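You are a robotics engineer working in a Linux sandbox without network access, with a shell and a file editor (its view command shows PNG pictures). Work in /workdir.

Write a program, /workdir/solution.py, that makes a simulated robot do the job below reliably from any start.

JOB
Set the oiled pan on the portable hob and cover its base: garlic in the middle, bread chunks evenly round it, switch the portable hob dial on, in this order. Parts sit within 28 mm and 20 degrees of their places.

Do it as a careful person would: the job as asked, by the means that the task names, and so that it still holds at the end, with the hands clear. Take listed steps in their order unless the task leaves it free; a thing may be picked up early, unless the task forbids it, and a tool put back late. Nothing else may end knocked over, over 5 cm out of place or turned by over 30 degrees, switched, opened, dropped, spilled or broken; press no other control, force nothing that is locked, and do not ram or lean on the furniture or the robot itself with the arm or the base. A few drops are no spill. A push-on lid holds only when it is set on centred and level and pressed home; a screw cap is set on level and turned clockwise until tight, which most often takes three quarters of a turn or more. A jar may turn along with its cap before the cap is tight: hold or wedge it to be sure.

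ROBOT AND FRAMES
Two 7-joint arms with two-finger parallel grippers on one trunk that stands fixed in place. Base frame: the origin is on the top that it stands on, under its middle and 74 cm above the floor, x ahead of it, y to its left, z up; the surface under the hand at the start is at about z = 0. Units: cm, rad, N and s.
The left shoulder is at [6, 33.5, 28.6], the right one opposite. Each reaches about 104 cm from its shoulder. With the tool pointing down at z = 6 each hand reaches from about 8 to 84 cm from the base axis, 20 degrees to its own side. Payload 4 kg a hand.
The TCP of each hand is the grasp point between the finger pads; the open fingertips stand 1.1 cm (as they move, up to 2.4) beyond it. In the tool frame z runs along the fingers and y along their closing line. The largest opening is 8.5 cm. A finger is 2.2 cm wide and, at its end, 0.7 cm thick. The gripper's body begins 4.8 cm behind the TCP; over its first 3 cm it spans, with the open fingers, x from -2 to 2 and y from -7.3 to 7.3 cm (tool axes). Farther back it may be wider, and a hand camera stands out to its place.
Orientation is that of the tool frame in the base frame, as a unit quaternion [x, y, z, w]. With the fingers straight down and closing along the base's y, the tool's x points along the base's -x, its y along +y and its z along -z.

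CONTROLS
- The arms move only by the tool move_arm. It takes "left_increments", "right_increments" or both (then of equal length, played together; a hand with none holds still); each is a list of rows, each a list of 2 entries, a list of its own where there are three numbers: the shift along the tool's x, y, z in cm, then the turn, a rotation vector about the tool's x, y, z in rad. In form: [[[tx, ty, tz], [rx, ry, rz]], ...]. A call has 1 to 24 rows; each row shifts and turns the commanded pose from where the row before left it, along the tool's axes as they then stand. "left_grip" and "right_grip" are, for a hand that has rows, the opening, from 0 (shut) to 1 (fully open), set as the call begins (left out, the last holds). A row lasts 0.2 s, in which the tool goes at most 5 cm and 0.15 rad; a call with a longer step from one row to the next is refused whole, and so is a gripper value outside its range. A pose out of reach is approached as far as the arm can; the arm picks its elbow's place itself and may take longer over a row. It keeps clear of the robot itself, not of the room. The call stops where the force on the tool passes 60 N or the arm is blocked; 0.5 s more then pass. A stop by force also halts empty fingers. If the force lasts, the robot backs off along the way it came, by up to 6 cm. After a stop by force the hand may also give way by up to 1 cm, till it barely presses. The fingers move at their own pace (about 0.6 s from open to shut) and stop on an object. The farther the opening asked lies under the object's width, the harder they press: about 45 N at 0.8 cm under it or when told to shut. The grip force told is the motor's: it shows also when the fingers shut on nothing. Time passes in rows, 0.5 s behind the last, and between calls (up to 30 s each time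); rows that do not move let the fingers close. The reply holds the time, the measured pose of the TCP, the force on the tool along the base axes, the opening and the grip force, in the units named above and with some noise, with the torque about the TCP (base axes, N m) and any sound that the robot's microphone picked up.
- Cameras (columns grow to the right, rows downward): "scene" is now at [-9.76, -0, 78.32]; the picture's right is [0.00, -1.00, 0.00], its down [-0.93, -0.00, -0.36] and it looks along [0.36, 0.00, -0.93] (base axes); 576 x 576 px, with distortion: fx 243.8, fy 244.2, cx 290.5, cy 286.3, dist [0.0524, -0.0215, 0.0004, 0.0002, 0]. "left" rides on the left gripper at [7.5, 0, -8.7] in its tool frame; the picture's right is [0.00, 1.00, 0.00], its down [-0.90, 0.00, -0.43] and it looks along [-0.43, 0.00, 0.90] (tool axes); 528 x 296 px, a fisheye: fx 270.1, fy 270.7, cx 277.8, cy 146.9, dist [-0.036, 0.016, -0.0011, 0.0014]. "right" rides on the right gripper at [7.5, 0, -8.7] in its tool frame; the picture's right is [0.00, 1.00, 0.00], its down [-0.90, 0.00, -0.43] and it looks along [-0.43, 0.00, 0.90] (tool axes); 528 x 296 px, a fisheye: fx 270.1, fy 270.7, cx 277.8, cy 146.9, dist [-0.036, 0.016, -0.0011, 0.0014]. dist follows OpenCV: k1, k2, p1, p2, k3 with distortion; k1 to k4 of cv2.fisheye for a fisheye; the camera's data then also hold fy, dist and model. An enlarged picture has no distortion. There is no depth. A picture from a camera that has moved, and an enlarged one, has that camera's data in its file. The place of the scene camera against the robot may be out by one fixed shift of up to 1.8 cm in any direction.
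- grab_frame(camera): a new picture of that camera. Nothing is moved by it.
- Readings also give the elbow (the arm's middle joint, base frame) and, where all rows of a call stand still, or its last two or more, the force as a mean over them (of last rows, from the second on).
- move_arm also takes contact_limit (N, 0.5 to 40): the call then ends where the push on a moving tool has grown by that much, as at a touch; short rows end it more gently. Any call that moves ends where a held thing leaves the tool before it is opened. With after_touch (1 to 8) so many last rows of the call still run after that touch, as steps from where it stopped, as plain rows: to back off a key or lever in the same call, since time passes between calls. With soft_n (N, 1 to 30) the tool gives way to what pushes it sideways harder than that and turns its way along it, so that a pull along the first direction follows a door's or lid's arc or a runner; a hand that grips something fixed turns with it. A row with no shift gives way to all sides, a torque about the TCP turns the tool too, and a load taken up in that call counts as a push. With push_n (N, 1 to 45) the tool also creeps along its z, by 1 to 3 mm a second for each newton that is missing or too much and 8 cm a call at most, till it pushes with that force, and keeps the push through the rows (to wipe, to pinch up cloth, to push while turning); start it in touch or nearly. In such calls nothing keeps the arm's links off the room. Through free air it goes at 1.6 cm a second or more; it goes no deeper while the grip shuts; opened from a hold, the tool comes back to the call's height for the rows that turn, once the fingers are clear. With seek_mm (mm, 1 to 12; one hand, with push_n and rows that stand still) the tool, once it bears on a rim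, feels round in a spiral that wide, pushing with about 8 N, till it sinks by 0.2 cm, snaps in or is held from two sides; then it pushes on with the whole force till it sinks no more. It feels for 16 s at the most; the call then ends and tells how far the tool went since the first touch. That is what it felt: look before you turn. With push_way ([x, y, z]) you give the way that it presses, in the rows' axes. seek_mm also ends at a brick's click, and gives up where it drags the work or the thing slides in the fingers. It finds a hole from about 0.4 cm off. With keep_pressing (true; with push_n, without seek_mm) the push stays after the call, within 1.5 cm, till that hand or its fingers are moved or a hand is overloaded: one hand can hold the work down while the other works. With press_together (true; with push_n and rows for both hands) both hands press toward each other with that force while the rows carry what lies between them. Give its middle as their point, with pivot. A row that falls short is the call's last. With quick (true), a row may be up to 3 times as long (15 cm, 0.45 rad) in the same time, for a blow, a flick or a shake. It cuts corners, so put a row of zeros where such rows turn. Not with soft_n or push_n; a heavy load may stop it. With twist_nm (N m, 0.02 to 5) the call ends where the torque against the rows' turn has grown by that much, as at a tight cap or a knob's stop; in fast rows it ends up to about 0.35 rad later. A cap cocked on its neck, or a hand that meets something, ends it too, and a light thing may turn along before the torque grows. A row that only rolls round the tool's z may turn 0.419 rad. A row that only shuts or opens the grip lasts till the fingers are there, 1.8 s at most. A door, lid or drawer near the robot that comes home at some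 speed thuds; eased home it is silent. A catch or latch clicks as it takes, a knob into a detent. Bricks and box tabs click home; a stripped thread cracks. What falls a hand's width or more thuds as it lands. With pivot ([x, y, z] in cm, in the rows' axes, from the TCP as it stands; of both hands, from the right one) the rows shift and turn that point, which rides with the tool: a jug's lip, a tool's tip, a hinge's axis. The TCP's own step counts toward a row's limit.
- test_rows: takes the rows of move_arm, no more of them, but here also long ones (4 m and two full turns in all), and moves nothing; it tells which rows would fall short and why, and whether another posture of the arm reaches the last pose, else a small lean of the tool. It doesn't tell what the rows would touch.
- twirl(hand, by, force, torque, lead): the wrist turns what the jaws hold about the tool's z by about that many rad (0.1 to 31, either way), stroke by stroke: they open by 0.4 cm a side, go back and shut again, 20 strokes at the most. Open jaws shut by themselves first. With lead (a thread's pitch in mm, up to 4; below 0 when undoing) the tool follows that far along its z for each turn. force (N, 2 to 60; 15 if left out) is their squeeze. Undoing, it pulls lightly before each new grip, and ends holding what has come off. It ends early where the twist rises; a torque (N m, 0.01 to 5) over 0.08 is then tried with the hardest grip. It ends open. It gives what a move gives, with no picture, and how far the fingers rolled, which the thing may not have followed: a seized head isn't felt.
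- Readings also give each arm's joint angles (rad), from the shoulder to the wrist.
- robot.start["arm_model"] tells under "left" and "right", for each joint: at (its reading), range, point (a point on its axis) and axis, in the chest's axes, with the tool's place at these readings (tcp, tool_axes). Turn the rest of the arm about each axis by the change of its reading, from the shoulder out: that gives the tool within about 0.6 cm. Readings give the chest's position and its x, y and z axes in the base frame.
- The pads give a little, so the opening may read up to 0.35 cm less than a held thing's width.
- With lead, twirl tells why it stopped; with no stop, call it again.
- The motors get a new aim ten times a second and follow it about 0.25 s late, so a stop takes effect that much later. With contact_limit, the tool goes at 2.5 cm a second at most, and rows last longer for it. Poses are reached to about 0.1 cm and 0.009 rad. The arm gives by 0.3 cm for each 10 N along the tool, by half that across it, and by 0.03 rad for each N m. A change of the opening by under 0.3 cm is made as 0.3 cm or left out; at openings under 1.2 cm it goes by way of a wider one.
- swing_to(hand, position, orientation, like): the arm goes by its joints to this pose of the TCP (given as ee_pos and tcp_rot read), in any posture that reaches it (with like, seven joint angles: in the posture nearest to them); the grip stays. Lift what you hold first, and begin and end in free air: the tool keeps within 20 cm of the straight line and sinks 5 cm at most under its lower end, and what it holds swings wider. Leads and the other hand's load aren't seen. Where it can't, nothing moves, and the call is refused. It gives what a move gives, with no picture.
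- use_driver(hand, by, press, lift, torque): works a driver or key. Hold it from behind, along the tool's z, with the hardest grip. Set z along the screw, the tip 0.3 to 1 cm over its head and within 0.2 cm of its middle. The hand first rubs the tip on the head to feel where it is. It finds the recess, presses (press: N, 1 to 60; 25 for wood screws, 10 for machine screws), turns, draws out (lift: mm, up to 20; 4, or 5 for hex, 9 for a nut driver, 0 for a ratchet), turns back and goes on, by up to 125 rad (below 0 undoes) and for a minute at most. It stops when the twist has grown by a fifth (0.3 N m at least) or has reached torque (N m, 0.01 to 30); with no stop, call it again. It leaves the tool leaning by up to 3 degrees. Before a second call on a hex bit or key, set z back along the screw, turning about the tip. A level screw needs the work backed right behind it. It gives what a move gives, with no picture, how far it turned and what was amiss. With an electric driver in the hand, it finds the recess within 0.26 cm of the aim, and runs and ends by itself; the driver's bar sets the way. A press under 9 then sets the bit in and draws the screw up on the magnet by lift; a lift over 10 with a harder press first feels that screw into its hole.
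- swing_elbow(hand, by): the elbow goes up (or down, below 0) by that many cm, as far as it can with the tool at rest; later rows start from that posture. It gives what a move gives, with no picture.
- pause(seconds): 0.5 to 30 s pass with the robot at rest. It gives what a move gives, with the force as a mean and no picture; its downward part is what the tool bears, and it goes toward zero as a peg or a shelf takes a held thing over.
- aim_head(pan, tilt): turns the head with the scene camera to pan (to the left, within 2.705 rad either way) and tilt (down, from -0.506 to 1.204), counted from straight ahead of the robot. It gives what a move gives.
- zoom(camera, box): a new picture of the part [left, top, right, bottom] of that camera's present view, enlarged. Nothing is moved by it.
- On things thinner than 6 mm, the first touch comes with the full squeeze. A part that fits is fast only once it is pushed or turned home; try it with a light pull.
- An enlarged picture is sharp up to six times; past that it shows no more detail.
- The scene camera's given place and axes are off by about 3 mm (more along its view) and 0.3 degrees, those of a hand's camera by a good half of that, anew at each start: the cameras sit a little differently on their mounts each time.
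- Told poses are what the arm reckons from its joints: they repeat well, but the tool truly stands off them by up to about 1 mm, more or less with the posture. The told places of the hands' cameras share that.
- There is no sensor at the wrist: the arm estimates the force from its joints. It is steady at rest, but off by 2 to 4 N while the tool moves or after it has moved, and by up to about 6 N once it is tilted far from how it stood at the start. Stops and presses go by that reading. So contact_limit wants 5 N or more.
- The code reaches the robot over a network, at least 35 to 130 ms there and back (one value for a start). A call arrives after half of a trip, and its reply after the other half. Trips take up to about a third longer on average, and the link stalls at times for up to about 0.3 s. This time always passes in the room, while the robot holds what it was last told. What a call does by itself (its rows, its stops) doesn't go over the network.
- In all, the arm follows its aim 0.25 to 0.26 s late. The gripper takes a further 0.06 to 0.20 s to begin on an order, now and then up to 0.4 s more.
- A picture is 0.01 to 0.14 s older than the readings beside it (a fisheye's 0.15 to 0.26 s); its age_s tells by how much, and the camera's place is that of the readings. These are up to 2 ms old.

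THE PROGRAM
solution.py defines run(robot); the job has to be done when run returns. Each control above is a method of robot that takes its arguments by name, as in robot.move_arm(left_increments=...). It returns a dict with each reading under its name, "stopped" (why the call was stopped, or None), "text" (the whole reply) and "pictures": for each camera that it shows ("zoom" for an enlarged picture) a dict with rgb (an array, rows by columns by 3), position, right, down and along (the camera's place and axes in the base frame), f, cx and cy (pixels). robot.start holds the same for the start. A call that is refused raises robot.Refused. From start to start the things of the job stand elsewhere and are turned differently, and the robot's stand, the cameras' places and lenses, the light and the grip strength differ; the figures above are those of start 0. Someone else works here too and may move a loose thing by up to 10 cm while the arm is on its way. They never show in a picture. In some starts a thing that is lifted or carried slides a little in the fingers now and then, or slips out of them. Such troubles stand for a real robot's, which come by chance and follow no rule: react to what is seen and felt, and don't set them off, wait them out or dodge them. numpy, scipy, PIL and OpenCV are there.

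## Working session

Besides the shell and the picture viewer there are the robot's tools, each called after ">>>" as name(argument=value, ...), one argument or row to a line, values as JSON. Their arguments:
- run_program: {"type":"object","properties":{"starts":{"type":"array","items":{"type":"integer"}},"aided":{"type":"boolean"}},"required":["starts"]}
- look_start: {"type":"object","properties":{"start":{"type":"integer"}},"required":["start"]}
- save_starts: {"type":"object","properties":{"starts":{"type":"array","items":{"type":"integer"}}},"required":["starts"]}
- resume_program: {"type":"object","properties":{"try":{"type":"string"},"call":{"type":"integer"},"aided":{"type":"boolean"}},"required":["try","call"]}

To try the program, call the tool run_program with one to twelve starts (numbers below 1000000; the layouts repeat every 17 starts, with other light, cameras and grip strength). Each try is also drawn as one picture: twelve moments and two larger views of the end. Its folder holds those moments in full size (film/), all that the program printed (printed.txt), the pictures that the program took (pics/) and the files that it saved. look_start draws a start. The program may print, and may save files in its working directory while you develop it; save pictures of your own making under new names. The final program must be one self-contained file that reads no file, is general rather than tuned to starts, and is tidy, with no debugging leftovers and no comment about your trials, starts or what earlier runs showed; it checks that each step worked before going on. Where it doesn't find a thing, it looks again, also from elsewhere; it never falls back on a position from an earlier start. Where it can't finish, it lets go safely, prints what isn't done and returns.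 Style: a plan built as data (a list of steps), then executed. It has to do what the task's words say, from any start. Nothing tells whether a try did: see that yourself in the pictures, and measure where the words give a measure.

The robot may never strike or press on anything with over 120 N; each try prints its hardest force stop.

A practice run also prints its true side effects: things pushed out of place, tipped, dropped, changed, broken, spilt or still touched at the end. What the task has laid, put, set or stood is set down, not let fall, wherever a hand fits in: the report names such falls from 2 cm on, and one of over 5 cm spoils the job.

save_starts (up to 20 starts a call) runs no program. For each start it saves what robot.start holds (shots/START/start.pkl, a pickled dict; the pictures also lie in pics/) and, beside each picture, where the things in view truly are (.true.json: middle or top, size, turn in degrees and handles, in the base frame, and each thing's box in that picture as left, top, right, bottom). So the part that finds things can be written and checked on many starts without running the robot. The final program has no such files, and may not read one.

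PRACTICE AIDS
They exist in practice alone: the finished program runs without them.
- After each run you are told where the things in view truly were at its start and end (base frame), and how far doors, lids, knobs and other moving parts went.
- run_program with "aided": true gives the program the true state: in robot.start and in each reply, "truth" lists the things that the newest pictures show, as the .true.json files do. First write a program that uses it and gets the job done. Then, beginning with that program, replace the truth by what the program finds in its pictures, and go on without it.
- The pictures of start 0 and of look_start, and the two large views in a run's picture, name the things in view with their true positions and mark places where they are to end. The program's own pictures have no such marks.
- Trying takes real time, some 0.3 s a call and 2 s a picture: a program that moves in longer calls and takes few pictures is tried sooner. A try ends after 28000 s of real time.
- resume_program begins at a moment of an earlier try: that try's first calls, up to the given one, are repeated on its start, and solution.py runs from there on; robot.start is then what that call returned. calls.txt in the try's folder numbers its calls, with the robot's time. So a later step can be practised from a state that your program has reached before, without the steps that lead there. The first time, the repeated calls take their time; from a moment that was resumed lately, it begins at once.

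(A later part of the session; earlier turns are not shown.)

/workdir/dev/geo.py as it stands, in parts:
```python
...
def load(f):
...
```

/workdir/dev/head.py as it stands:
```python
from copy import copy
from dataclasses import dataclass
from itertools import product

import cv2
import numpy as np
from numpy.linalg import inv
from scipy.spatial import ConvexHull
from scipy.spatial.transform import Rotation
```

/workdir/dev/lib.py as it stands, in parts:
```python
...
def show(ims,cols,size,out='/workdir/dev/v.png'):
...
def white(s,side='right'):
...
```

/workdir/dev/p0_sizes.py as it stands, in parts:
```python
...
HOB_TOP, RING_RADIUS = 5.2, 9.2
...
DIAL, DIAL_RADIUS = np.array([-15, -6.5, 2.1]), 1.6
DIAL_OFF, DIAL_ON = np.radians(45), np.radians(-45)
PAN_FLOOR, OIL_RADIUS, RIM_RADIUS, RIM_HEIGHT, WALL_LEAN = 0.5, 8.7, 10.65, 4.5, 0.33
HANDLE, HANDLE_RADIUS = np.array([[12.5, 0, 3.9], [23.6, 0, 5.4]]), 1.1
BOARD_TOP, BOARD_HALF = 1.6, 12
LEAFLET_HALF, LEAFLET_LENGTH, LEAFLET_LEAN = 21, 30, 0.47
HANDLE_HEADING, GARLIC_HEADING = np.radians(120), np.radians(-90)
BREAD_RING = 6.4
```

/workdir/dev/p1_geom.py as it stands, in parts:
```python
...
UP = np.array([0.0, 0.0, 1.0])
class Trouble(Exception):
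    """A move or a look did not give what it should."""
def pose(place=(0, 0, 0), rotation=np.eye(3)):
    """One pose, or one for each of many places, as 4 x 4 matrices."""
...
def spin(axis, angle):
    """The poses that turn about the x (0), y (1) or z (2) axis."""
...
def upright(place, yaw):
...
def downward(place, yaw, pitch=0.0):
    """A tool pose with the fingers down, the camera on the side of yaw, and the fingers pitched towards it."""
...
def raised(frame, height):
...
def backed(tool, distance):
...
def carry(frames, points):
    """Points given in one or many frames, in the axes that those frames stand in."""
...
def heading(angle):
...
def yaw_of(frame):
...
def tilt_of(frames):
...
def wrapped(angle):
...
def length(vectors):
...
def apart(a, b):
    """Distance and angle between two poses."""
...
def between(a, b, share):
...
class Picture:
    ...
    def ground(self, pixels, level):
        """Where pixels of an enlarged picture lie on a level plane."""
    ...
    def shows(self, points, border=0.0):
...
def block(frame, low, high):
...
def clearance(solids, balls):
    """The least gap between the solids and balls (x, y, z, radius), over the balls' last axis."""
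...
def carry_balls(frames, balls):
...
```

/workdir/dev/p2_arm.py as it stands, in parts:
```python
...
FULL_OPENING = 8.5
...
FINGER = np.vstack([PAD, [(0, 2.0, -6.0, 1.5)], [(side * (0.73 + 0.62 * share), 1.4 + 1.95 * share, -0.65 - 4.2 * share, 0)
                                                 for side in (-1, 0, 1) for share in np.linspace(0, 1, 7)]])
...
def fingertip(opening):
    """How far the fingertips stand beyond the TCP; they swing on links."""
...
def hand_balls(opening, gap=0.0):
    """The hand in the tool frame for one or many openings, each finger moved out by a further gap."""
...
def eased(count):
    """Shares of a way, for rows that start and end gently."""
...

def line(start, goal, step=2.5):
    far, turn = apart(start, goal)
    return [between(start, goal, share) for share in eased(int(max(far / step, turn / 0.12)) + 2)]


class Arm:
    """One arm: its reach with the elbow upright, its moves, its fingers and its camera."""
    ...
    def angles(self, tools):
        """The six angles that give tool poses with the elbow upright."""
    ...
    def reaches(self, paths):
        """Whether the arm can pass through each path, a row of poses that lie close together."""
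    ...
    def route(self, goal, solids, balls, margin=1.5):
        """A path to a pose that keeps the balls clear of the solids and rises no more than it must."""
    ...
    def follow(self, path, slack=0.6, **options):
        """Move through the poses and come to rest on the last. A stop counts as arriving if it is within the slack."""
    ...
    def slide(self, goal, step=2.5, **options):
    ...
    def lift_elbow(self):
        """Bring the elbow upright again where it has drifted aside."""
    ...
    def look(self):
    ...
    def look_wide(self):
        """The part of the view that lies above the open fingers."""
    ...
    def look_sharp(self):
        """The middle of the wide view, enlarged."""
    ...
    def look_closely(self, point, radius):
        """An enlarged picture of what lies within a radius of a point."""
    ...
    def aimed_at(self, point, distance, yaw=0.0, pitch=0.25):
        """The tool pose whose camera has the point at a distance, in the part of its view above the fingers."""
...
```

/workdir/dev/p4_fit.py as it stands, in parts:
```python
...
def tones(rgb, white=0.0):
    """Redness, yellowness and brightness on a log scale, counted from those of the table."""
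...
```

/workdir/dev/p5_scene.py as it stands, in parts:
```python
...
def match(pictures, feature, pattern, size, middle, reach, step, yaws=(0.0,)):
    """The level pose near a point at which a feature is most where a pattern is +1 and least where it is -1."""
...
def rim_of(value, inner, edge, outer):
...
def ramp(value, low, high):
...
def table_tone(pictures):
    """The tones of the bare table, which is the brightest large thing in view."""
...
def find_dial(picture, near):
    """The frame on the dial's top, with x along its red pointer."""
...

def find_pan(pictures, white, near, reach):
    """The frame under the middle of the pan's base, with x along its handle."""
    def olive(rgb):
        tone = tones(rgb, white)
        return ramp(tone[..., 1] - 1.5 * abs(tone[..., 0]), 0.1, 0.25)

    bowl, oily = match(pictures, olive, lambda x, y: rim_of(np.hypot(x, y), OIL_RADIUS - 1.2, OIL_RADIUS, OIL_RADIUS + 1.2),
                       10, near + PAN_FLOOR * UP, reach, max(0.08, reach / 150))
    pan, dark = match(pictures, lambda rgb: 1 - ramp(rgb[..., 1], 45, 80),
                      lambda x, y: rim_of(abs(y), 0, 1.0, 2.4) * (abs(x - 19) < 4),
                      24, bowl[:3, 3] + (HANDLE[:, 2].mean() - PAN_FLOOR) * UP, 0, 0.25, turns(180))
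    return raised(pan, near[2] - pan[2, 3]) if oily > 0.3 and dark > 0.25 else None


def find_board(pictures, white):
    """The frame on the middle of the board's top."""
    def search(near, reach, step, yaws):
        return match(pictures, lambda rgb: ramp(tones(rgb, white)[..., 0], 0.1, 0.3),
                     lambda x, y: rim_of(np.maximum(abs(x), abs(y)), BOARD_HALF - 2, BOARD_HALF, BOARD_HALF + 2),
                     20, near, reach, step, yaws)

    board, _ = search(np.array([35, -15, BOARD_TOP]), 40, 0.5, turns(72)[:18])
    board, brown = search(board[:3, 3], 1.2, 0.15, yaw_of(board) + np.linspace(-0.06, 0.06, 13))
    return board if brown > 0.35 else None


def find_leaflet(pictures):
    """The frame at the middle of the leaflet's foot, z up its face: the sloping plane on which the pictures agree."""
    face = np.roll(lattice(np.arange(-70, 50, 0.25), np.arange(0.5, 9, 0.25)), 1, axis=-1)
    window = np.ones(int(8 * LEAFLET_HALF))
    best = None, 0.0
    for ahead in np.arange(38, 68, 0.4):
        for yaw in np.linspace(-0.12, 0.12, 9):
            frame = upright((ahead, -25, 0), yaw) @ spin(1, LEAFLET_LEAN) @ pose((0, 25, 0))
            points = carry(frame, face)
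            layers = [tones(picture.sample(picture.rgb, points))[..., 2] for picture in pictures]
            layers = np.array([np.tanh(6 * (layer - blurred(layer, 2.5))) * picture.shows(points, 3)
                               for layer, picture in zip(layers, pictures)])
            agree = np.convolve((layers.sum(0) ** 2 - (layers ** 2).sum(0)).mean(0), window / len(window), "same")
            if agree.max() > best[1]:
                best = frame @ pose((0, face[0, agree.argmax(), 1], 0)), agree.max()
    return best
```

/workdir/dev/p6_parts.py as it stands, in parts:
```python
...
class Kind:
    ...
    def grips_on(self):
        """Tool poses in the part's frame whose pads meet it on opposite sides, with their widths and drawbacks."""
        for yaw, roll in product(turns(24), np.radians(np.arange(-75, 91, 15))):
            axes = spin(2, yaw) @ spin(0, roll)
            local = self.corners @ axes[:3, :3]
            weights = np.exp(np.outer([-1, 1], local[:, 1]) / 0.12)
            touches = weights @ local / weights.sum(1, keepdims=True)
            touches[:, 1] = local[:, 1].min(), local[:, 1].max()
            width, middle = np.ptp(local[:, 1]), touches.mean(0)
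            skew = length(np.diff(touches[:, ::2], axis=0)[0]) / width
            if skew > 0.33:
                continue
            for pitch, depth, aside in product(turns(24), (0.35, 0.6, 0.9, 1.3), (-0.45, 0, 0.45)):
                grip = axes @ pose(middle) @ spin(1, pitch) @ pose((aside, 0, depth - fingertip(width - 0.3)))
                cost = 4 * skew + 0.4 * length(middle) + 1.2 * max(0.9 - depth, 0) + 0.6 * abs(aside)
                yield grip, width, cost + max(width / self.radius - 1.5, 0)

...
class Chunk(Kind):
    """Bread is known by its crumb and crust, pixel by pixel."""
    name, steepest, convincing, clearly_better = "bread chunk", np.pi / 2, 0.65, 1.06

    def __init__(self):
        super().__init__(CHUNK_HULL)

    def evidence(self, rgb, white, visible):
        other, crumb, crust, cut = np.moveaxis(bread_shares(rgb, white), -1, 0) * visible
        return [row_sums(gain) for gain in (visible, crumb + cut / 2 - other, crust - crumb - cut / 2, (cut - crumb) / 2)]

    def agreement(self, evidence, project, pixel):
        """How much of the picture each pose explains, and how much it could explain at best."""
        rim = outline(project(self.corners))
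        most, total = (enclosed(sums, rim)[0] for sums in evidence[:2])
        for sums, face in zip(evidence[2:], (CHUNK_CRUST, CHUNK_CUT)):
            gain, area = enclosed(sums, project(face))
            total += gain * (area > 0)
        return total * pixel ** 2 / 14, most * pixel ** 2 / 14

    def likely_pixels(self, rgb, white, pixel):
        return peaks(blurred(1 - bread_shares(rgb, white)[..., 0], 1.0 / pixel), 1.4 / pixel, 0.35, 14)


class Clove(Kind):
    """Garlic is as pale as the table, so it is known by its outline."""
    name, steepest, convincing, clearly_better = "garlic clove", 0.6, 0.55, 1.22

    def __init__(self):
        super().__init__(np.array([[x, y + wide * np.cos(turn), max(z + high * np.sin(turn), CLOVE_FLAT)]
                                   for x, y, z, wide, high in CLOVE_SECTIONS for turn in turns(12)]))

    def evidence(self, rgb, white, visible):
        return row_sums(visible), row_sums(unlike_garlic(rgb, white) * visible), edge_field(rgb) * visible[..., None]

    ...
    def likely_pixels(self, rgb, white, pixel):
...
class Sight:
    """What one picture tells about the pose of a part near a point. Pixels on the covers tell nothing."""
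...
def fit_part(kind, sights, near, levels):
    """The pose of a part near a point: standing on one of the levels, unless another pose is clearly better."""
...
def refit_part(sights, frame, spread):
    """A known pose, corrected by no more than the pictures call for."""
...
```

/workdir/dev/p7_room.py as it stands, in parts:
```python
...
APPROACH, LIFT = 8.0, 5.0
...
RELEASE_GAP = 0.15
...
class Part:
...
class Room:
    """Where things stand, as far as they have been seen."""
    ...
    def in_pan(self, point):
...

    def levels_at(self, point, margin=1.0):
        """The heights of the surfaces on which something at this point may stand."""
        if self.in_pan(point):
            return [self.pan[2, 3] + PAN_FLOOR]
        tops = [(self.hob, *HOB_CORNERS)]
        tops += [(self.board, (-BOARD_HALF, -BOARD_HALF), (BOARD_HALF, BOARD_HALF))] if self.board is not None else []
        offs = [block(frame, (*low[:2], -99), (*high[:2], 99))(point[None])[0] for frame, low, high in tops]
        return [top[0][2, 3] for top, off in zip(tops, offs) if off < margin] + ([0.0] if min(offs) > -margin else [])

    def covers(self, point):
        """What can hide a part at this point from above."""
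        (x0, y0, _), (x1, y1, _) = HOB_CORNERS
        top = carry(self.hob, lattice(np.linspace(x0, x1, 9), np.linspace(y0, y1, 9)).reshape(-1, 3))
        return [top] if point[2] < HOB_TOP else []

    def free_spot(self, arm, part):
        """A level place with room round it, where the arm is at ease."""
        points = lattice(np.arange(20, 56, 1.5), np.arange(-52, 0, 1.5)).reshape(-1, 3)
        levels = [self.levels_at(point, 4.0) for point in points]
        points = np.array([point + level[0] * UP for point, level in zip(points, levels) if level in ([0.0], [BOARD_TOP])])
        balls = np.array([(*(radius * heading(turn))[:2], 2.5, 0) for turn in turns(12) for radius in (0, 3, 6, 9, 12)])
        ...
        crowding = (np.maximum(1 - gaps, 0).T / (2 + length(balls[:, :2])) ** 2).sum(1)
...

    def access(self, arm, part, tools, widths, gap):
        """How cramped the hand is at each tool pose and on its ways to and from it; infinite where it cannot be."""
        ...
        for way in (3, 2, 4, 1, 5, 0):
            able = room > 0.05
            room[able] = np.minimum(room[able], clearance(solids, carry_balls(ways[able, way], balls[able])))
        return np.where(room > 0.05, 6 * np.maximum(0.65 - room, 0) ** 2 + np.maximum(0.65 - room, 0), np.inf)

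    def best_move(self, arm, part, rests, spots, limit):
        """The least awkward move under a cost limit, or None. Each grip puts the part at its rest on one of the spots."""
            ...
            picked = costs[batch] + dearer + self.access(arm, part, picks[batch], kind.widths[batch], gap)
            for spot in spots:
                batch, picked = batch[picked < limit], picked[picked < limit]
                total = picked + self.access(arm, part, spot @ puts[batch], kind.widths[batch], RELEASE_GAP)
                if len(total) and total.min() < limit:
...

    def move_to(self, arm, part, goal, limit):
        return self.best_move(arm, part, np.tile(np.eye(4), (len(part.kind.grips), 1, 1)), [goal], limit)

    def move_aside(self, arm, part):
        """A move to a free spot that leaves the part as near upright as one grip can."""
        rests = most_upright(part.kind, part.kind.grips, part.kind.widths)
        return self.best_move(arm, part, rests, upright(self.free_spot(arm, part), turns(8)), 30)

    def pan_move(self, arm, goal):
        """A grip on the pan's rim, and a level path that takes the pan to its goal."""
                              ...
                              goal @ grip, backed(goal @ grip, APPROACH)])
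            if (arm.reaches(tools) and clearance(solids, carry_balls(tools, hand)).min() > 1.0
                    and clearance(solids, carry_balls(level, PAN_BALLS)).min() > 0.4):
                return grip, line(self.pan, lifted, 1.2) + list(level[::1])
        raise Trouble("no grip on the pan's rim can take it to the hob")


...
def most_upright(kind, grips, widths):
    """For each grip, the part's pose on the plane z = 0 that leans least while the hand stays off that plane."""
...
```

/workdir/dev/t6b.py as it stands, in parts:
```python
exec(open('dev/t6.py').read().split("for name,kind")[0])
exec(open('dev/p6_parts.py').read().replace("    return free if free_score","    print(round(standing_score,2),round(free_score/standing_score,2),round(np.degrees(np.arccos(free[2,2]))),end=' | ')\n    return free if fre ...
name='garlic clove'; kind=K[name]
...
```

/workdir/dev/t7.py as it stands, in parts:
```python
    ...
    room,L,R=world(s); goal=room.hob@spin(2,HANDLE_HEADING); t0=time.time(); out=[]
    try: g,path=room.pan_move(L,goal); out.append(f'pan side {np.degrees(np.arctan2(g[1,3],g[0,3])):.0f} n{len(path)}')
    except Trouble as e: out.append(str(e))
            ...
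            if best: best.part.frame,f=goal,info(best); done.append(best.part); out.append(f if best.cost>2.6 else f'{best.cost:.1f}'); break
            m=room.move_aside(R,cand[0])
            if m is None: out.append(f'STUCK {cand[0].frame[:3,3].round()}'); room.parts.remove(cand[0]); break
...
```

```bash
cd /workdir; python - <<'E'
s=open('dev/p7_room.py').read()
s=s.replace("carry_balls(tools, hand)).min() > 1.0","carry_balls(tools, hand)).min() > 0.4")
s=s.replace("np.arange(-52, 0, 1.5)","np.arange(-45, 0, 1.5)")
s=s.replace('''    def move_aside(self, arm, part):
        """A move to a free spot that leaves the part as near upright as one grip can."""
        rests = most_upright(part.kind, part.kind.grips, part.kind.widths)
        return self.best_move(arm, part, rests, upright(self.free_spot(arm, part), turns(8)), 30)
''','''    def spots_before(self, arm, part, goal):
        """Frames on a free spot, first those from which the wrist need hardly turn to take the part on to its goal."""
        spot = self.free_spot(arm, part)
        swings = [np.arctan2(*(point - arm.shoulder)[1::-1]) for point in (spot, goal[:3, 3])]
        return upright(spot, yaw_of(goal) + swings[0] - swings[1] + np.radians([0, 45, -45, 90, -90, 135, -135, 180]))

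    def move_aside(self, arm, part, goal):
        """A move to a free spot that leaves the part as near upright as one grip can."""
        rests = most_upright(part.kind, part.kind.grips, part.kind.widths)
        return self.best_move(arm, part, rests, self.spots_before(arm, part, goal), 30)
''')
s=s.replace('''            for spot in spots:
                batch, picked = batch[picked < limit], picked[picked < limit]
''','''            for spot in spots:
                batch, picked = batch[picked < limit], picked[picked < limit] + 0.1
''')
s=s.replace("line(self.pan, lifted, 1.2) + list(level[::1])","line(self.pan, lifted, 1.2), list(level)")
open('dev/p7_room.py','w').write(s)
s=open('dev/p6_parts.py').read()
s=s.replace("if skew > 0.33:","if skew > 0.42:")
open('dev/p6_parts.py','w').write(s)
s=open('dev/p5_scene.py').read()
s=s.replace('''                best = frame @ pose((0, face[0, agree.argmax(), 1], 0)), agree.max()
    return best
''','''                best = frame @ pose((0, face[0, agree.argmax(), 1], 0)), agree.max()
    return best[0] if best[1] > 0.2 else None
''')
a=s.index('def find_pan'); b=s.index('def find_board')
s=s[:a]+'''def find_oil(pictures, white, near, reach):
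    """The middle of the oil in a pan that stands near a point, and how well it is seen."""
    def olive(rgb):
        tone = tones(rgb, white)
        return ramp(tone[..., 1] - 1.5 * abs(tone[..., 0]), 0.1, 0.25)

    return match(pictures, olive, lambda x, y: rim_of(np.hypot(x, y), OIL_RADIUS - 1.2, OIL_RADIUS, OIL_RADIUS + 1.2),
                 10, near + PAN_FLOOR * UP, reach, max(0.08, reach / 150))


def find_pan(pictures, white, near, reach):
    """The frame under the middle of the pan's base, with x along its handle."""
    oil, oily = find_oil(pictures, white, near, reach)
    pan, dark = match(pictures, lambda rgb: 1 - ramp(rgb[..., 1], 45, 80),
                      lambda x, y: rim_of(abs(y), 0, 1.0, 2.4) * (abs(x - 19) < 4),
                      24, oil[:3, 3] + (HANDLE[:, 2].mean() - PAN_FLOOR) * UP, 0, 0.25, turns(180))
    return raised(pan, near[2] - pan[2, 3]) if oily > 0.3 and dark > 0.25 else None


'''+s[b:]
open('dev/p5_scene.py','w').write(s)
s=open('dev/t7.py').read()
s=s.replace("g,path=room.pan_move","g,_,path=room.pan_move").replace("room.move_aside(R,cand[0])","room.move_aside(R,cand[0],goal)")
open('dev/t7.py','w').write(s)
E
cat > dev/p8_job.py <<'E'


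# ------------------------------------------------------------------ the job

OVERVIEW, CLOSE_UP = 44, 25
PAN_LOOKOUTS = [(44, 38), (24, 38)], [(52, 22), (32, 22), (32, 48)]
HOB_LOOKOUTS = [(40, -8), (22, -8)], [(32, 12), (32, -28), (50, -8)]
FOOD_LOOKOUTS = ([(22, -12), (22, -38), (42, -38), (42, -12)],
                 [(32, -25), (50, -25), (32, -54), (14, -52), (14, -20), (14, 6), (50, 8)])
TOUCH = 6.0


def placed(frame, goal, far=1.3, turn=np.radians(11)):
    return np.less(apart(frame, goal), (far, turn)).all()


class Cook:
    """The steps of the job. Each looks first, does what is still to do, and raises Trouble if that fails."""

    def __init__(self, robot):
        self.left, self.right = Arm(robot, "left"), Arm(robot, "right")
        self.room = Room([self.left, self.right])
        self.kinds = {kind.name: kind for kind in (Clove(), Chunk())}
        self.white, self.load, self.surveyed, self.phantoms = {}, None, False, []

    # ---- getting about

    def travel(self, arm, goal):
        if placed(arm.pose, goal, 0.15, 0.02):
            return
        balls = hand_balls(arm.opening)
        if self.load:
            balls = np.vstack([balls, [*inv(self.load.grip)[:3, 3], self.load.part.kind.radius]])
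        arm.follow(arm.route(goal, self.room.solids(arm, self.load and self.load.part), balls))
        arm.lift_elbow()

    def tour(self, arm, spots, level=0.0):
        """Take the arm's open hand over each spot in turn."""
        if arm.opening < FULL_OPENING - 0.3:
            arm.grip(FULL_OPENING)
        for x, y in spots:
            goal = arm.aimed_at(np.array([x, y, level]), OVERVIEW)
            if arm.reaches([goal]) and clearance(self.room.solids(arm), carry_balls(goal, hand_balls(FULL_OPENING))) > 1:
                self.travel(arm, goal)
                yield arm

    def park(self, arm):
        self.travel(arm, arm.aimed_at(np.array([26, np.sign(arm.foot[1]) * 38, 0]), OVERVIEW))

    def get_ready(self):
        for arm, y in ((self.left, 38), (self.right, -38)):
            arm.slide(raised(arm.pose, max(38 - arm.pose[2, 3], 1)))
            arm.swing(arm.aimed_at(np.array([36, y, 0]), OVERVIEW + 3))

    # ---- the hob and its dial

    def find_hob(self):
        """Find the hob. Two views of its dial from opposite sides also tell how the camera sits on its mount."""
        arm, views = self.right, []
        for spots in HOB_LOOKOUTS:
            views += [arm.look_wide() for _ in self.tour(arm, spots)]
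            self.room.hob = find_hob(views)
            if self.room.hob is not None:
                break
        else:
            raise Trouble("the hob is not to be seen")
        swing = np.arctan2(*(self.room.dial - arm.shoulder)[1::-1])
        (first, one), (second, other) = [(self.look_at_dial(swing + side * np.pi / 2), arm.pose) for side in (-1, 1)]
        shift = np.linalg.lstsq((other - one)[:2, :3], (first - second)[:2, 3], rcond=0.1)[0]
        if length(shift) < 0.8:
            arm.lens_shift += shift

    def look_at_dial(self, yaw):
        self.travel(self.right, self.right.aimed_at(self.room.dial, CLOSE_UP, yaw))
        dial = find_dial(self.right.look_closely(self.room.dial, 4.2), self.room.dial)
        if dial is None:
            raise Trouble("the dial's pointer is not to be seen")
        return dial

    def switch_on(self):
        arm, room, opening = self.right, self.room, 2 * DIAL_RADIUS + 1.4
        for attempt in range(4):
            dial = self.look_at_dial(yaw_of(room.hob) + 0.5 * attempt)
            turn = wrapped(yaw_of(room.hob) + DIAL_ON - yaw_of(dial))
            if abs(turn) < 0.1:
                return
            tools = downward(dial[:3, 3] + (fingertip(2 * DIAL_RADIUS) - 1.4) * UP,
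                             np.add.outer(turns(24), np.linspace(0, turn, 10)))
            gaps = clearance(room.solids(arm), carry_balls(raised(tools, 1.5), hand_balls(opening + 3))).min(1)
            path = tools[np.argmax(np.where(arm.reaches(tools) & arm.reaches(raised(tools, APPROACH)), gaps, -9))]
            arm.grip(opening)
            self.travel(arm, raised(path[0], LIFT))
            arm.slide(path[0], contact_limit=2 * TOUCH)
            arm.grip(2 * DIAL_RADIUS - 0.5)
            arm.follow(line(arm.pose, path[-1], turn_step=0.08), slack=np.inf, twist_nm=0.6)
            arm.grip(opening)
            arm.slide(raised(arm.pose, LIFT))
        raise Trouble("the dial does not stay at ON")

    # ---- the pan

    def measure_pan(self, arm, near):
        """Look at the pan from either side of a point, on the table and on the hob."""
        views = [arm.look_wide() for _ in self.tour(arm, [near[:2] + (side, 0) for side in (10, -10)], near[2])]
        pan = find_pan(views, self.white[arm], near, 4) if views else None
        if pan is None:
            raise Trouble("the pan is not where it was expected")
        self.room.pan = pan

    def find_pan(self):
        self.park(self.right)
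        arm, views = self.left, []
        for spots in PAN_LOOKOUTS:
            views += [arm.look_wide() for _ in self.tour(arm, spots)]
            self.white.setdefault(arm, table_tone(views))
            oil, oily = find_oil(views, self.white[arm], np.array([35, 28, 0]), 34)
            if oily > 0.3:
                near = oil[:3, 3] * [1, 1, 0]
                if HOB_TOP in self.room.levels_at(near, -4, pan=False):
                    near = find_oil(views, self.white[arm], near + HOB_TOP * UP, 6)[0][:3, 3] - PAN_FLOOR * UP
                self.room.pan = None
                return self.measure_pan(arm, near)
        raise Trouble("the pan is not to be seen")

    def set_pan(self):
        arm, room = self.left, self.room
        goal = room.hob @ spin(2, HANDLE_HEADING)
        self.find_pan()
        if not placed(room.pan, goal):
            self.carry_pan(goal)
        self.park(arm)
        self.measure_pan(self.right, goal[:3, 3])
        if not placed(room.pan, goal, 1.6):
            raise Trouble("the pan is not square on the ring")

    def carry_pan(self, goal):
        arm, room = self.left, self.room
        grip, lift, level = room.pan_move(arm, goal)
        arm.grip(3.0)
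        self.travel(arm, backed(room.pan @ grip, APPROACH))
        oil, oily = find_oil([arm.look()], self.white[arm], room.pan[:3, 3], 3)
        if oily < 0.12 or length((oil - room.pan)[:2, 3]) > 0.9:
            raise Trouble("the pan has been moved")
        arm.slide(room.pan @ grip, contact_limit=2 * TOUCH)
        arm.grip(0)
        if arm.opening < 0.12:
            raise Trouble("the fingers missed the pan's rim")
        try:
            arm.follow([frame @ grip for frame in lift + level], slack=1.2)
        finally:
            self.lower_pan(grip)

    def lower_pan(self, grip):
        """Set the pan down on what is under it, and take the fingers off its rim."""
        arm = self.left
        pan = arm.pose @ inv(grip)
        drop = pan[2, 3] - max(self.room.levels_at(pan[:3, 3], OIL_RADIUS, pan=False))
        if arm.opening > 0.12:
            arm.slide(raised(arm.pose, -drop - 0.1), 0.4, slack=np.inf, contact_limit=8)
        self.room.pan = raised(pan, -drop)
        arm.grip(3.0)
        arm.slide(backed(arm.pose, APPROACH))

    # ---- finding the garlic and the bread

    def survey(self):
        """Find the board, the leaflet and all parts, from further places if some are missing."""
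        arm, room, views, tiles = self.right, self.room, [], []
        for spots in FOOD_LOOKOUTS:
            over_pan = [room.pan[:2, 3] + (side, 0) for side in (-5, 5)] if any(
                room.in_pan(part.frame[:3, 3]) for part in room.parts) and not views else []
            for _ in self.tour(arm, over_pan + spots):
                views.append(arm.look_wide())
                tiles.append(arm.look_sharp())
            self.white.setdefault(arm, table_tone(views))
            room.board = find_board(views, self.white[arm])
            if room.leaflet is None:
                room.hob = next(hob for hob in (find_hob(views), room.hob) if hob is not None)
                room.leaflet = find_leaflet([view for view in views if view.eye[0] > 35])
            wanted = {kind: sum(place[0] == name for place in PLACES) for name, kind in self.kinds.items()}
            room.parts = [part for kind, count in wanted.items() for part in self.parts_in(tiles, kind)[:count]]
            if len(room.parts) == len(PLACES):
                break
        self.surveyed = True

    def sights(self, kind, pictures, near):
        return [Sight(kind, picture, self.white[self.right], near, self.room.covers(near))
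                for picture in pictures if picture.shows(near, picture.focal[0] * 1.5 / length(near - picture.eye))]

    def parts_in(self, tiles, kind):
        """The parts of a kind that some pictures show, the most convincing first."""
        room, found = self.room, []
        for tile in tiles:
            pixel = (tile.eye[2] - 2) / tile.focal[0]
            for at in kind.likely_pixels(tile.rgb, self.white[self.right], pixel):
                for near in room.places_under(tile, at, kind.stand):
                    if any(length(near - frame[:3, 3]) < 1.5 for frame, _ in found) or not tile.shows(near, 1.5 / pixel):
                        continue
                    sights = sorted(self.sights(kind, tiles, near), key=lambda sight: length(sight.picture.eye - near))[:3]
                    frame = fit_part(kind, sights, near, room.levels_at(near))
                    if room.could_hold(frame[:3, 3]) and all(length(frame[:3, 3] - point) > 2 for point in self.phantoms):
                        found.append((frame, quality(sights, frame) + 0.03 * len(sights)))
        parts = []
        for frame, merit in sorted(found, key=lambda pair: -pair[1]):
            if merit > 0.8 * kind.convincing and all(length((frame - part.frame)[:3, 3]) > kind.radius for part in parts):
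                parts.append(Part(kind, frame))
        return parts

    def examine(self, part):
        """Fit a part's pose to close views of it; one that leans gets more views."""
        arm, room, kind = self.right, self.room, part.kind
        near, pictures = part.frame[:3, 3], []
        for count in (2, 4):
            while len(pictures) < count:
                self.travel(arm, room.next_view(arm, part, CLOSE_UP, pictures))
                pictures.append(arm.look_closely(near, 5.2))
            sights = self.sights(kind, pictures, near)
            frame = fit_part(kind, sights, near, room.levels_at(near))
            if quality(sights, frame) > kind.convincing and tilt_of(frame) < 0.1:
                break
        if quality(sights, frame) < kind.convincing:
            raise Trouble(f"a {kind.name} is not where it was seen")
        part.frame = frame

    def glance(self, part):
        """Whether one look from where the hand is shows a part about where it is thought to be; corrects its pose."""
        near = part.frame[:3, 3]
        sights = self.sights(part.kind, [self.right.look_closely(near, 4.6)], near)
        if not sights:
            return False
        frame = refit_part(sights, part.frame, [0.2, 0.2, 0, 0, 0, 0.12])
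        if quality(sights, frame) < part.kind.convincing or not placed(frame, part.frame, 0.7, 0.25):
            return False
        part.frame = frame
        return True

    # ---- moving them

    def pick(self, move):
        arm, part = self.right, move.part
        arm.grip(move.width + 2 * move.gap)
        self.travel(arm, backed(part.frame @ move.grip, APPROACH))
        if not self.glance(part):
            raise Trouble(f"a {part.kind.name} has been moved")
        tool = part.frame @ move.grip
        arm.slide(backed(tool, 3.5))
        arm.slide(tool, slack=0.35, contact_limit=TOUCH)
        for squeeze in (0.33, 0.66, 1.0):
            arm.grip(move.width - squeeze)
            if arm.squeeze > 2:
                break
        if arm.squeeze < 0.8:
            raise Trouble(f"the fingers found no {part.kind.name}")
        self.load = move
        arm.slide(raised(arm.pose, LIFT), 1.5)

    def look_in_hand(self):
        """Correct the grip by a look at the part between the fingers."""
        arm, move = self.right, self.load
        frame = arm.pose @ inv(move.grip)
        pads = hand_balls(arm.opening)[:2 * len(FINGER), :3].reshape(2, -1, 3)
        picture = arm.look_closely(frame[:3, 3], 4.2)
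        sights = [Sight(move.part.kind, picture, self.white[arm], frame[:3, 3], carry(arm.pose, pads))]
        frame = refit_part(sights, frame, [0.3] * 3 + [0.2] * 3)
        if arm.squeeze < 0.3 or quality(sights, frame) < 0.7 * move.part.kind.convincing:
            raise Trouble(f"the {move.part.kind.name} has slipped")
        move.grip = inv(frame) @ arm.pose

    def put(self):
        arm, move = self.right, self.load
        self.travel(arm, raised(move.goal @ move.grip, LIFT))
        self.look_in_hand()
        tool = raised(move.goal @ move.grip, 0.1)
        if not np.isfinite(self.room.access(arm, move.part, tool[None], np.array([move.width]), 0.0, -0.25))[0]:
            raise Trouble(f"the {move.part.kind.name} has shifted too far in the fingers")
        arm.slide(raised(tool, 3.0))
        arm.slide(tool, 1.0, slack=0.5, contact_limit=TOUCH)
        self.release()

    def release(self):
        arm, move = self.right, self.load
        arm.grip(max(move.width + 2 * RELEASE_GAP, arm.opening + 0.5))
        move.part.frame, self.load = arm.pose @ inv(move.grip), None
        arm.follow(line(arm.pose, backed(arm.pose, 3), 1.2) + line(backed(arm.pose, 3), backed(arm.pose, APPROACH)))

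    def goal_of(self, place):
        name, frame = place
        return raised(self.room.pan @ spin(2, -HANDLE_HEADING) @ frame, PAN_FLOOR + self.kinds[name].stand)

    def part_at(self, place):
        return next((part for part in self.room.parts
                     if part.kind.name == place[0] and placed(part.frame, self.goal_of(place))), None)

    def lay(self, place):
        """Bring a part to a place in the pan: at once if one grip suits both ends, else by way of a free spot."""
        arm, room, goal = self.right, self.room, self.goal_of(place)
        if not self.surveyed:
            self.survey()
        for _ in range(6):
            if self.part_at(place):
                return
            settled = [self.part_at(other) for other in PLACES]
            spare = [part for part in room.parts if part not in settled]
            in_the_way = [part for part in spare if length((part.frame - goal)[:2, 3]) < 5.5]
            choice = in_the_way or [part for part in spare if part.kind.name == place[0]]
            if not choice:
                raise Trouble(f"no {place[0]} is to be seen")
            part = room.easiest(arm, choice, goal)
            self.examine(part)
            if self.part_at(place):
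                return
            move = (part.kind.name == place[0] and room.move_to(arm, part, goal)) or room.move_aside(arm, part, goal)
            if not move:
                raise Trouble(f"the fingers cannot get at a {part.kind.name}")
            self.pick(move)
            self.put()
            if move.goal is not goal or not self.glance(part):
                self.examine(part)
        raise Trouble(f"the {place[0]} does not stay in its place")

    def check_base(self):
        """Look at the pan and all that is in it afresh, and put right what has shifted."""
        self.measure_pan(self.right, self.room.pan[:3, 3])
        if not placed(self.room.pan, self.room.hob @ spin(2, HANDLE_HEADING), 2.0, np.radians(15)):
            self.set_pan()
        self.survey()
        for place in PLACES:
            self.lay(place)

    # ---- after trouble, and at the end

    def let_go(self):
        """Set down what the right hand holds, and draw both hands back."""
        if self.load and self.right.squeeze > 0.3:
            self.set_aside()
        self.load, self.surveyed = None, False
        for arm in (self.left, self.right):
            if arm.pose[2, 3] < 18:
                arm.grip(arm.opening + 0.5)
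                arm.slide(backed(arm.pose, 5), slack=np.inf)
                arm.slide(raised(arm.pose, max(24 - arm.pose[2, 3], 1)), slack=np.inf)

    def set_aside(self):
        arm, move = self.right, self.load
        rest = most_upright(move.part.kind, move.grip[None], np.array([move.width]))[0]
        goals = self.room.spots_before(arm, move.part, self.room.pan) @ rest
        costs = self.room.access(arm, move.part, goals @ move.grip, np.full(len(goals), move.width), RELEASE_GAP)
        tool = goals[np.argmin(costs)] @ move.grip
        self.travel(arm, raised(tool, LIFT))
        arm.slide(raised(tool, 0.1), slack=np.inf, contact_limit=TOUCH)
        self.release()

    def withdraw(self):
        for arm in (self.right, self.left):
            self.park(arm)


PLACES = [("garlic clove", spin(2, GARLIC_HEADING))] + [
    ("bread chunk", upright(BREAD_RING * heading(turn), turn)) for turn in np.radians([0, 90, 180, 270, 45, 135, 225, 315])]

PLAN = [
    ("raise the hands", Cook.get_ready),
    ("find the hob", Cook.find_hob),
    ("find the garlic and the bread", Cook.survey),
    ("set the pan on the hob", Cook.set_pan),
    *[(f"lay a {place[0]} in place {number}", Cook.lay, place) for number, place in enumerate(PLACES)],
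    ("check the pan's base", Cook.check_base),
    ("switch the hob on", Cook.switch_on),
    ("draw the hands back", Cook.withdraw),
]
ATTEMPTS = 5


def run(robot):
    cook = Cook(robot)

    def succeeds(title, action, *details):
        try:
            action(cook, *details)
        except (Trouble, robot.Refused) as trouble:
            print(f"{title}: {trouble}")
            return False
        return True

    for number, step in enumerate(PLAN):
        for _ in range(ATTEMPTS):
            if succeeds(*step):
                break
            succeeds("let go", Cook.let_go)
        else:
            succeeds(*PLAN[-1])
            print("Not done:", "; ".join(title for title, *_ in PLAN[number:]))
            return
    print("Done: the pan is on the hob with its base covered, and the hob is on.")
E
python - <<'E'
s=open('/workdir/dev/p7_room.py').read()
s=s.replace('''    def levels_at(self, point, margin=1.0):
        """The heights of the surfaces on which something at this point may stand."""
        if self.in_pan(point):''','''    def levels_at(self, point, margin=1.0, pan=True):
        """The heights of the surfaces on which something at this point may stand."""
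        if pan and self.in_pan(point):''')
s=s.replace('''    def covers(self, point):''','''    def could_hold(self, point):
        """Whether a part could lie here: not far above a surface, and not on the dial or in the leaflet's print."""
        in_print = self.leaflet is not None and block(self.leaflet, (-0.5, -LEAFLET_HALF - 2, -9), (40, LEAFLET_HALF + 2, 40))(point[None])[0] < 0
        in_robot = min(length((point - foot)[:2]) for foot in (np.zeros(3), *(arm.foot for arm in self.arms))) < 6
        return (not in_print and not in_robot and length(point - self.dial) > 2.5
                and any(0 < point[2] - level < 4.5 for level in self.levels_at(point, 2.5)))

    def places_under(self, picture, pixel, height):
        """The points at a height above some surface that a pixel may show."""
        levels = {0.0, BOARD_TOP, HOB_TOP} | ({self.pan[2, 3] + PAN_FLOOR} if self.pan is not None else set())
        points = [picture.ground(pixel, level + height) for level in sorted(levels)]
        return [point for point, level in zip(points, sorted(levels)) if level in self.levels_at(point) and self.could_hold(point)]

    def covers(self, point):''')
s=s.replace('''    def access(self, arm, part, tools, widths, gap):''','''    def next_view(self, arm, part, distance, pictures):
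        """A tool pose near the present one from which a part is in plain sight, and from another side than before."""
        point, solids = part.frame[:3, 3], self.solids(arm, part)
        tools = np.array([arm.aimed_at(point, distance, yaw, pitch)
                          for yaw in turns(18) for pitch in (0.25, -0.05, -0.35, -0.65, 0.55, 0.8)])
        ways = ((tools @ arm.mount)[:, :3, 3] - point) / distance
        lines = np.pad(point + ways[:, None] * np.arange(2.5, 20, 1.0)[:, None], [(0, 0), (0, 0), (0, 1)])
        costs = (2 * np.maximum(2.0 - clearance(solids, lines), 0) + np.arccos(np.minimum(ways[:, 2], 1))
                 + 0.15 * np.abs(arm.angles(tools) - arm.angles(arm.pose)).sum(1))
        for picture in pictures:
            costs += 6 * np.maximum(0.55 - length(ways - (picture.eye - point) / distance), 0)
        usable = arm.reaches(tools[:, None]) & (clearance(solids, carry_balls(tools, hand_balls(arm.opening))) > 2)
        if not usable.any():
            raise Trouble(f"the camera cannot get near a {part.kind.name}")
        return tools[usable][costs[usable].argmin()]

    def access(self, arm, part, tools, widths, gap, least=0.05):''')
s=s.replace("able = room > 0.05","able = room > least").replace("np.where(room > 0.05,","np.where(room > least,")
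s=s.replace('''    def move_to(self, arm, part, goal, limit):
        return self.best_move(arm, part, np.tile(np.eye(4), (len(part.kind.grips), 1, 1)), [goal], limit)
''','''    def move_to(self, arm, part, goal, limit=6.0):
        move = self.best_move(arm, part, np.tile(np.eye(4), (len(part.kind.grips), 1, 1)), [goal], limit)
        return move and replace(move, goal=goal)

    def easiest(self, arm, parts, goal):
        """The part that goes to a goal most easily, else the one that is easiest to lift."""
        best = None
        for part in parts:
            best = self.move_to(arm, part, goal, *([best.cost] if best else [])) or best
        return best.part if best else min(parts, key=lambda part: tilt_of(part.frame))
''')
open('/workdir/dev/p7_room.py','w').write(s)
s=open('/workdir/dev/p2_arm.py').read()
s=s.replace('''def line(start, goal, step=2.5):
    far, turn = apart(start, goal)
    return [between(start, goal, share) for share in eased(int(max(far / step, turn / 0.12)) + 2)]''','''def line(start, goal, step=2.5, turn_step=0.12):
    far, turn = apart(start, goal)
    return [between(start, goal, share) for share in eased(int(max(far / step, turn / turn_step)) + 2)]''')
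open('/workdir/dev/p2_arm.py','w').write(s)
E
sed -i 's/^from dataclasses import dataclass/from dataclasses import dataclass, replace/' dev/head.py
cat > dev/log.py <<'E'


# ---- development logging
import pickle as _pk, time as _tm, traceback as _tb
_run=run; _N=[0]; _S={}
def _say(*a): print(f"[{_S.get('t',0):.0f}]",*a)
def _f(F): return f"{F[:3,3].round(2).tolist()} y{np.degrees(yaw_of(F)):.0f} t{np.degrees(tilt_of(F)):.0f}"
def _true(name,P):
    T=[t for t in _S.get('truth',[]) if t['name']==name]
    if not T: return ''
    t=min(T,key=lambda t:length(P-t['centre'])); return f" TRUE {t['centre']} y{t.get('yaw')} t{t.get('tilt')}"
class _Spy:
    def __init__(s,r): s.r=r; s.start=r.start; s.Refused=r.Refused
    def __getattr__(s,n):
        def call(**k):
            o=getattr(s.r,n)(**k); _S['t']=o.get('time',_S.get('t',0)); _S['n']=_S.get('n',0)+1
            if o.get('truth'): _S['truth']=o['truth']
            if o.get('stopped'): _say('STOP',n,o['stopped'])
            if n in('zoom','grab_frame'):
                _N[0]+=1; p=dict(list(o['pictures'].values())[0]); c=_S.get('cook'); a=getattr(c,k['camera'])
                p['rgb']=cv2.imencode('.png',p['rgb'])[1] if _S.get('keep',1) else None
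                p.update(truth=o.get('truth'),who=[f.name for f in _tb.extract_stack()][-6:-1],tool=a.pose,opening=a.opening,shift=a.lens_shift.copy(),white=c.white.get(a),t=_S['t'],
                         held=c.load and (c.load.part.kind.name,c.load.grip),hob=c.room.hob,pan=c.room.pan)
                _pk.dump(p,open(f'p{_N[0]:03d}.pkl','wb'))
            if n in('swing_elbow','swing_to'): _say(n,np.round(o[k['hand']+'_joint angles'],2).tolist())
            return o
        return call
def _wrap(cls,name,after):
    f=getattr(cls,name)
    def g(self,*a,**k):
        t=_tm.process_time(); r=f(self,*a,**k); m=after(self,r,*a); d=_tm.process_time()-t
        if m: _say(name,m,f'({d:.0f}s)' if d>4 else '')
        return r
    setattr(cls,name,g)
_q0=quality
def quality(s,f): _S['q']=q=_q0(s,f); return q
_i0=Cook.__init__
def _init(s,r): _i0(s,r); _S['cook']=s
Cook.__init__=_init
_wrap(Cook,'examine',lambda c,r,p:f"{_f(p.frame)} q{_S['q']:.2f}"+_true(p.kind.name,p.frame[:3,3]))
_wrap(Cook,'glance',lambda c,r,p:f"{r} {_f(p.frame)} q{_S['q']:.2f} p{_N[0]}"+_true(p.kind.name,p.frame[:3,3]))
_wrap(Cook,'pick',lambda c,r,m:f"cost {m.cost:.1f} w{m.width:.2f} gap {m.gap} slant {np.degrees(np.pi-tilt_of(c.right.pose)):.0f} -> open {c.right.opening} F {c.right.squeeze} goal {_f(m.goal)} call {_S['n']}")
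_l0=Cook.look_in_hand
def _lih(c):
    g=c.load.grip
    try: _l0(c)
    finally:
        F=c.right.pose@inv(c.load.grip); d=inv(c.load.grip)[:3,3]-inv(g)[:3,3]
        _say('in hand',d.round(2).tolist(),f"turn {np.degrees(apart(g,c.load.grip)[1]):.0f} q{_S['q']:.2f} F{c.right.squeeze} p{_N[0]}",_f(F)+_true(c.load.part.kind.name,F[:3,3]))
Cook.look_in_hand=_lih
_wrap(Cook,'measure_pan',lambda c,r,*a:_f(c.room.pan)+_true('oiled pan',c.room.pan[:3,3]))
_wrap(Cook,'look_at_dial',lambda c,r,*a:_f(r)+f" shift {c.right.lens_shift.round(2)}"+_true('portable hob dial',r[:3,3]))
_wrap(Cook,'lower_pan',lambda c,r,*a:_f(c.room.pan))
_s0=Cook.survey
def _sv(c):
    t=_tm.process_time(); _s0(c); r=c.room
    _say('survey',f'({_tm.process_time()-t:.0f}s) shift',c.right.lens_shift.round(2),'hob',_f(r.hob),'board',r.board is not None and _f(r.board),'leaflet',r.leaflet is not None and _f(r.leaflet),f"call {_S['n']}")
    print('   ',' | '.join(p.kind.name[0]+str(p.frame[:3,3].round(1).tolist())+f"y{np.degrees(yaw_of(p.frame)):.0f}"+(f" t{np.degrees(tilt_of(p.frame)):.0f}" if tilt_of(p.frame)>.05 else '') for p in r.parts))
Cook.survey=_sv
PLAN=[(s[0],getattr(Cook,s[1].__name__) if s[1].__name__ in('survey',) else s[1],*s[2:]) for s in PLAN]
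def run(robot): _run(_Spy(robot))
E
cat > dev/build.sh <<'E'
cd /workdir/dev; cat head.py p0_sizes.py p3_shapes.py p1_geom.py p2_arm.py p4_fit.py p5_scene.py p6_parts.py p7_room.py p8_job.py $(for x in "$@"; do echo $x.py; done) > ../solution.py; python -m py_compile ../solution.py && wc -l ../solution.py
E
sh dev/build.sh log
```

```text
1467 ../solution.py
```

>>> run_program(
  starts=[1],
  aided=true,
)

```text
start 1: the program ran to its end; ended at 67 s after 29 calls; force stops 0; side effects: none; picture: runs/013_start1/film.png
truly, at the start (base frame, cm): oiled pan middle [34.7, 34.1, 3.3], turned -70.0 degrees; garlic clove middle [44.0, -13.5, 2.5], turned -6.0 degrees; bread chunk middle [33.0, -20.5, 3.1], turned -23.0 degrees; bread chunk middle [19.0, -12.6, 1.5], turned 0.0 degrees; bread chunk middle [35.6, -12.4, 3.1], turned -6.0 degrees; bread chunk middle [21.5, -34.0, 1.5], turned -66.0 degrees; bread chunk middle [32.2, -36.7, 1.5], turned 136.0 degrees; bread chunk middle [21.0, -19.4, 1.5], turned -107.0 degrees; bread chunk middle [43.1, -19.8, 3.1], turned 91.0 degrees; bread chunk middle [40.5, -34.7, 1.5], turned -66.0 degrees; portable hob dial middle [23.8, 1.9, 6.3], turned to 0.0 degrees (shut 0.0, open 90.0); leaflet middle [59.6, -26.4, 13.3], turned -88.0 degrees; bread board middle [35.3, -20.0, 0.8], turned -90.0 degrees
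truly, at the end (base frame, cm): oiled pan middle [34.7, 34.1, 3.3], turned -70.0 degrees; garlic clove middle [44.0, -13.5, 2.5], turned -6.0 degrees; bread chunk middle [33.0, -20.5, 3.1], turned -23.0 degrees; bread chunk middle [19.0, -12.6, 1.5], turned 0.0 degrees; bread chunk middle [35.6, -12.4, 3.1], turned -6.0 degrees; bread chunk middle [21.5, -34.0, 1.5], turned -66.0 degrees; bread chunk middle [32.2, -36.7, 1.5], turned 136.0 degrees; bread chunk middle [21.0, -19.4, 1.5], turned -107.0 degrees; bread chunk middle [43.1, -19.8, 3.1], turned 91.0 degrees; bread chunk middle [40.5, -34.7, 1.5], turned -66.0 degrees; portable hob dial middle [23.8, 1.9, 6.3], turned to 0.0 degrees (shut 0.0, open 90.0); bread board middle [35.3, -20.0, 0.8], turned -90.0 degrees
truly, parts that move: portable hob dial turns from 0 (shut) to 90 (open) degrees: 0 at the start, 0 to 0 on the way, 0 at the end
[11] swing_to [-0.29, -0.33, 0.0, 1.96, -0.08, 1.28, 0.31]
[19] swing_to [-0.29, -0.33, -0.0, 1.96, -0.07, 1.28, 0.3]
[24] swing_elbow [0.16, 0.09, -0.77, 1.72, 0.28, 1.21, -1.0]
[30] swing_elbow [1.31, 0.8, -0.19, 0.97, 0.38, 1.45, -1.9]
find the hob: the dial's pointer is not to be seen
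find the hob: the dial's pointer is not to be seen
find the hob: the dial's pointer is not to be seen
find the hob: the dial's pointer is not to be seen
find the hob: the dial's pointer is not to be seen
Not done: find the hob; find the garlic and the bread; set the pan on the hob; lay a garlic clove in place 0; lay a bread chunk in place 1; lay a bread chunk in place 2; lay a bread chunk in place 3; lay a bread chunk in place 4; lay a bread chunk in place 5; lay a bread chunk in place 6; lay a bread chunk in place 7; lay a bread chunk in place 8; check the pan's base; switch the hob on; draw the hands back
```

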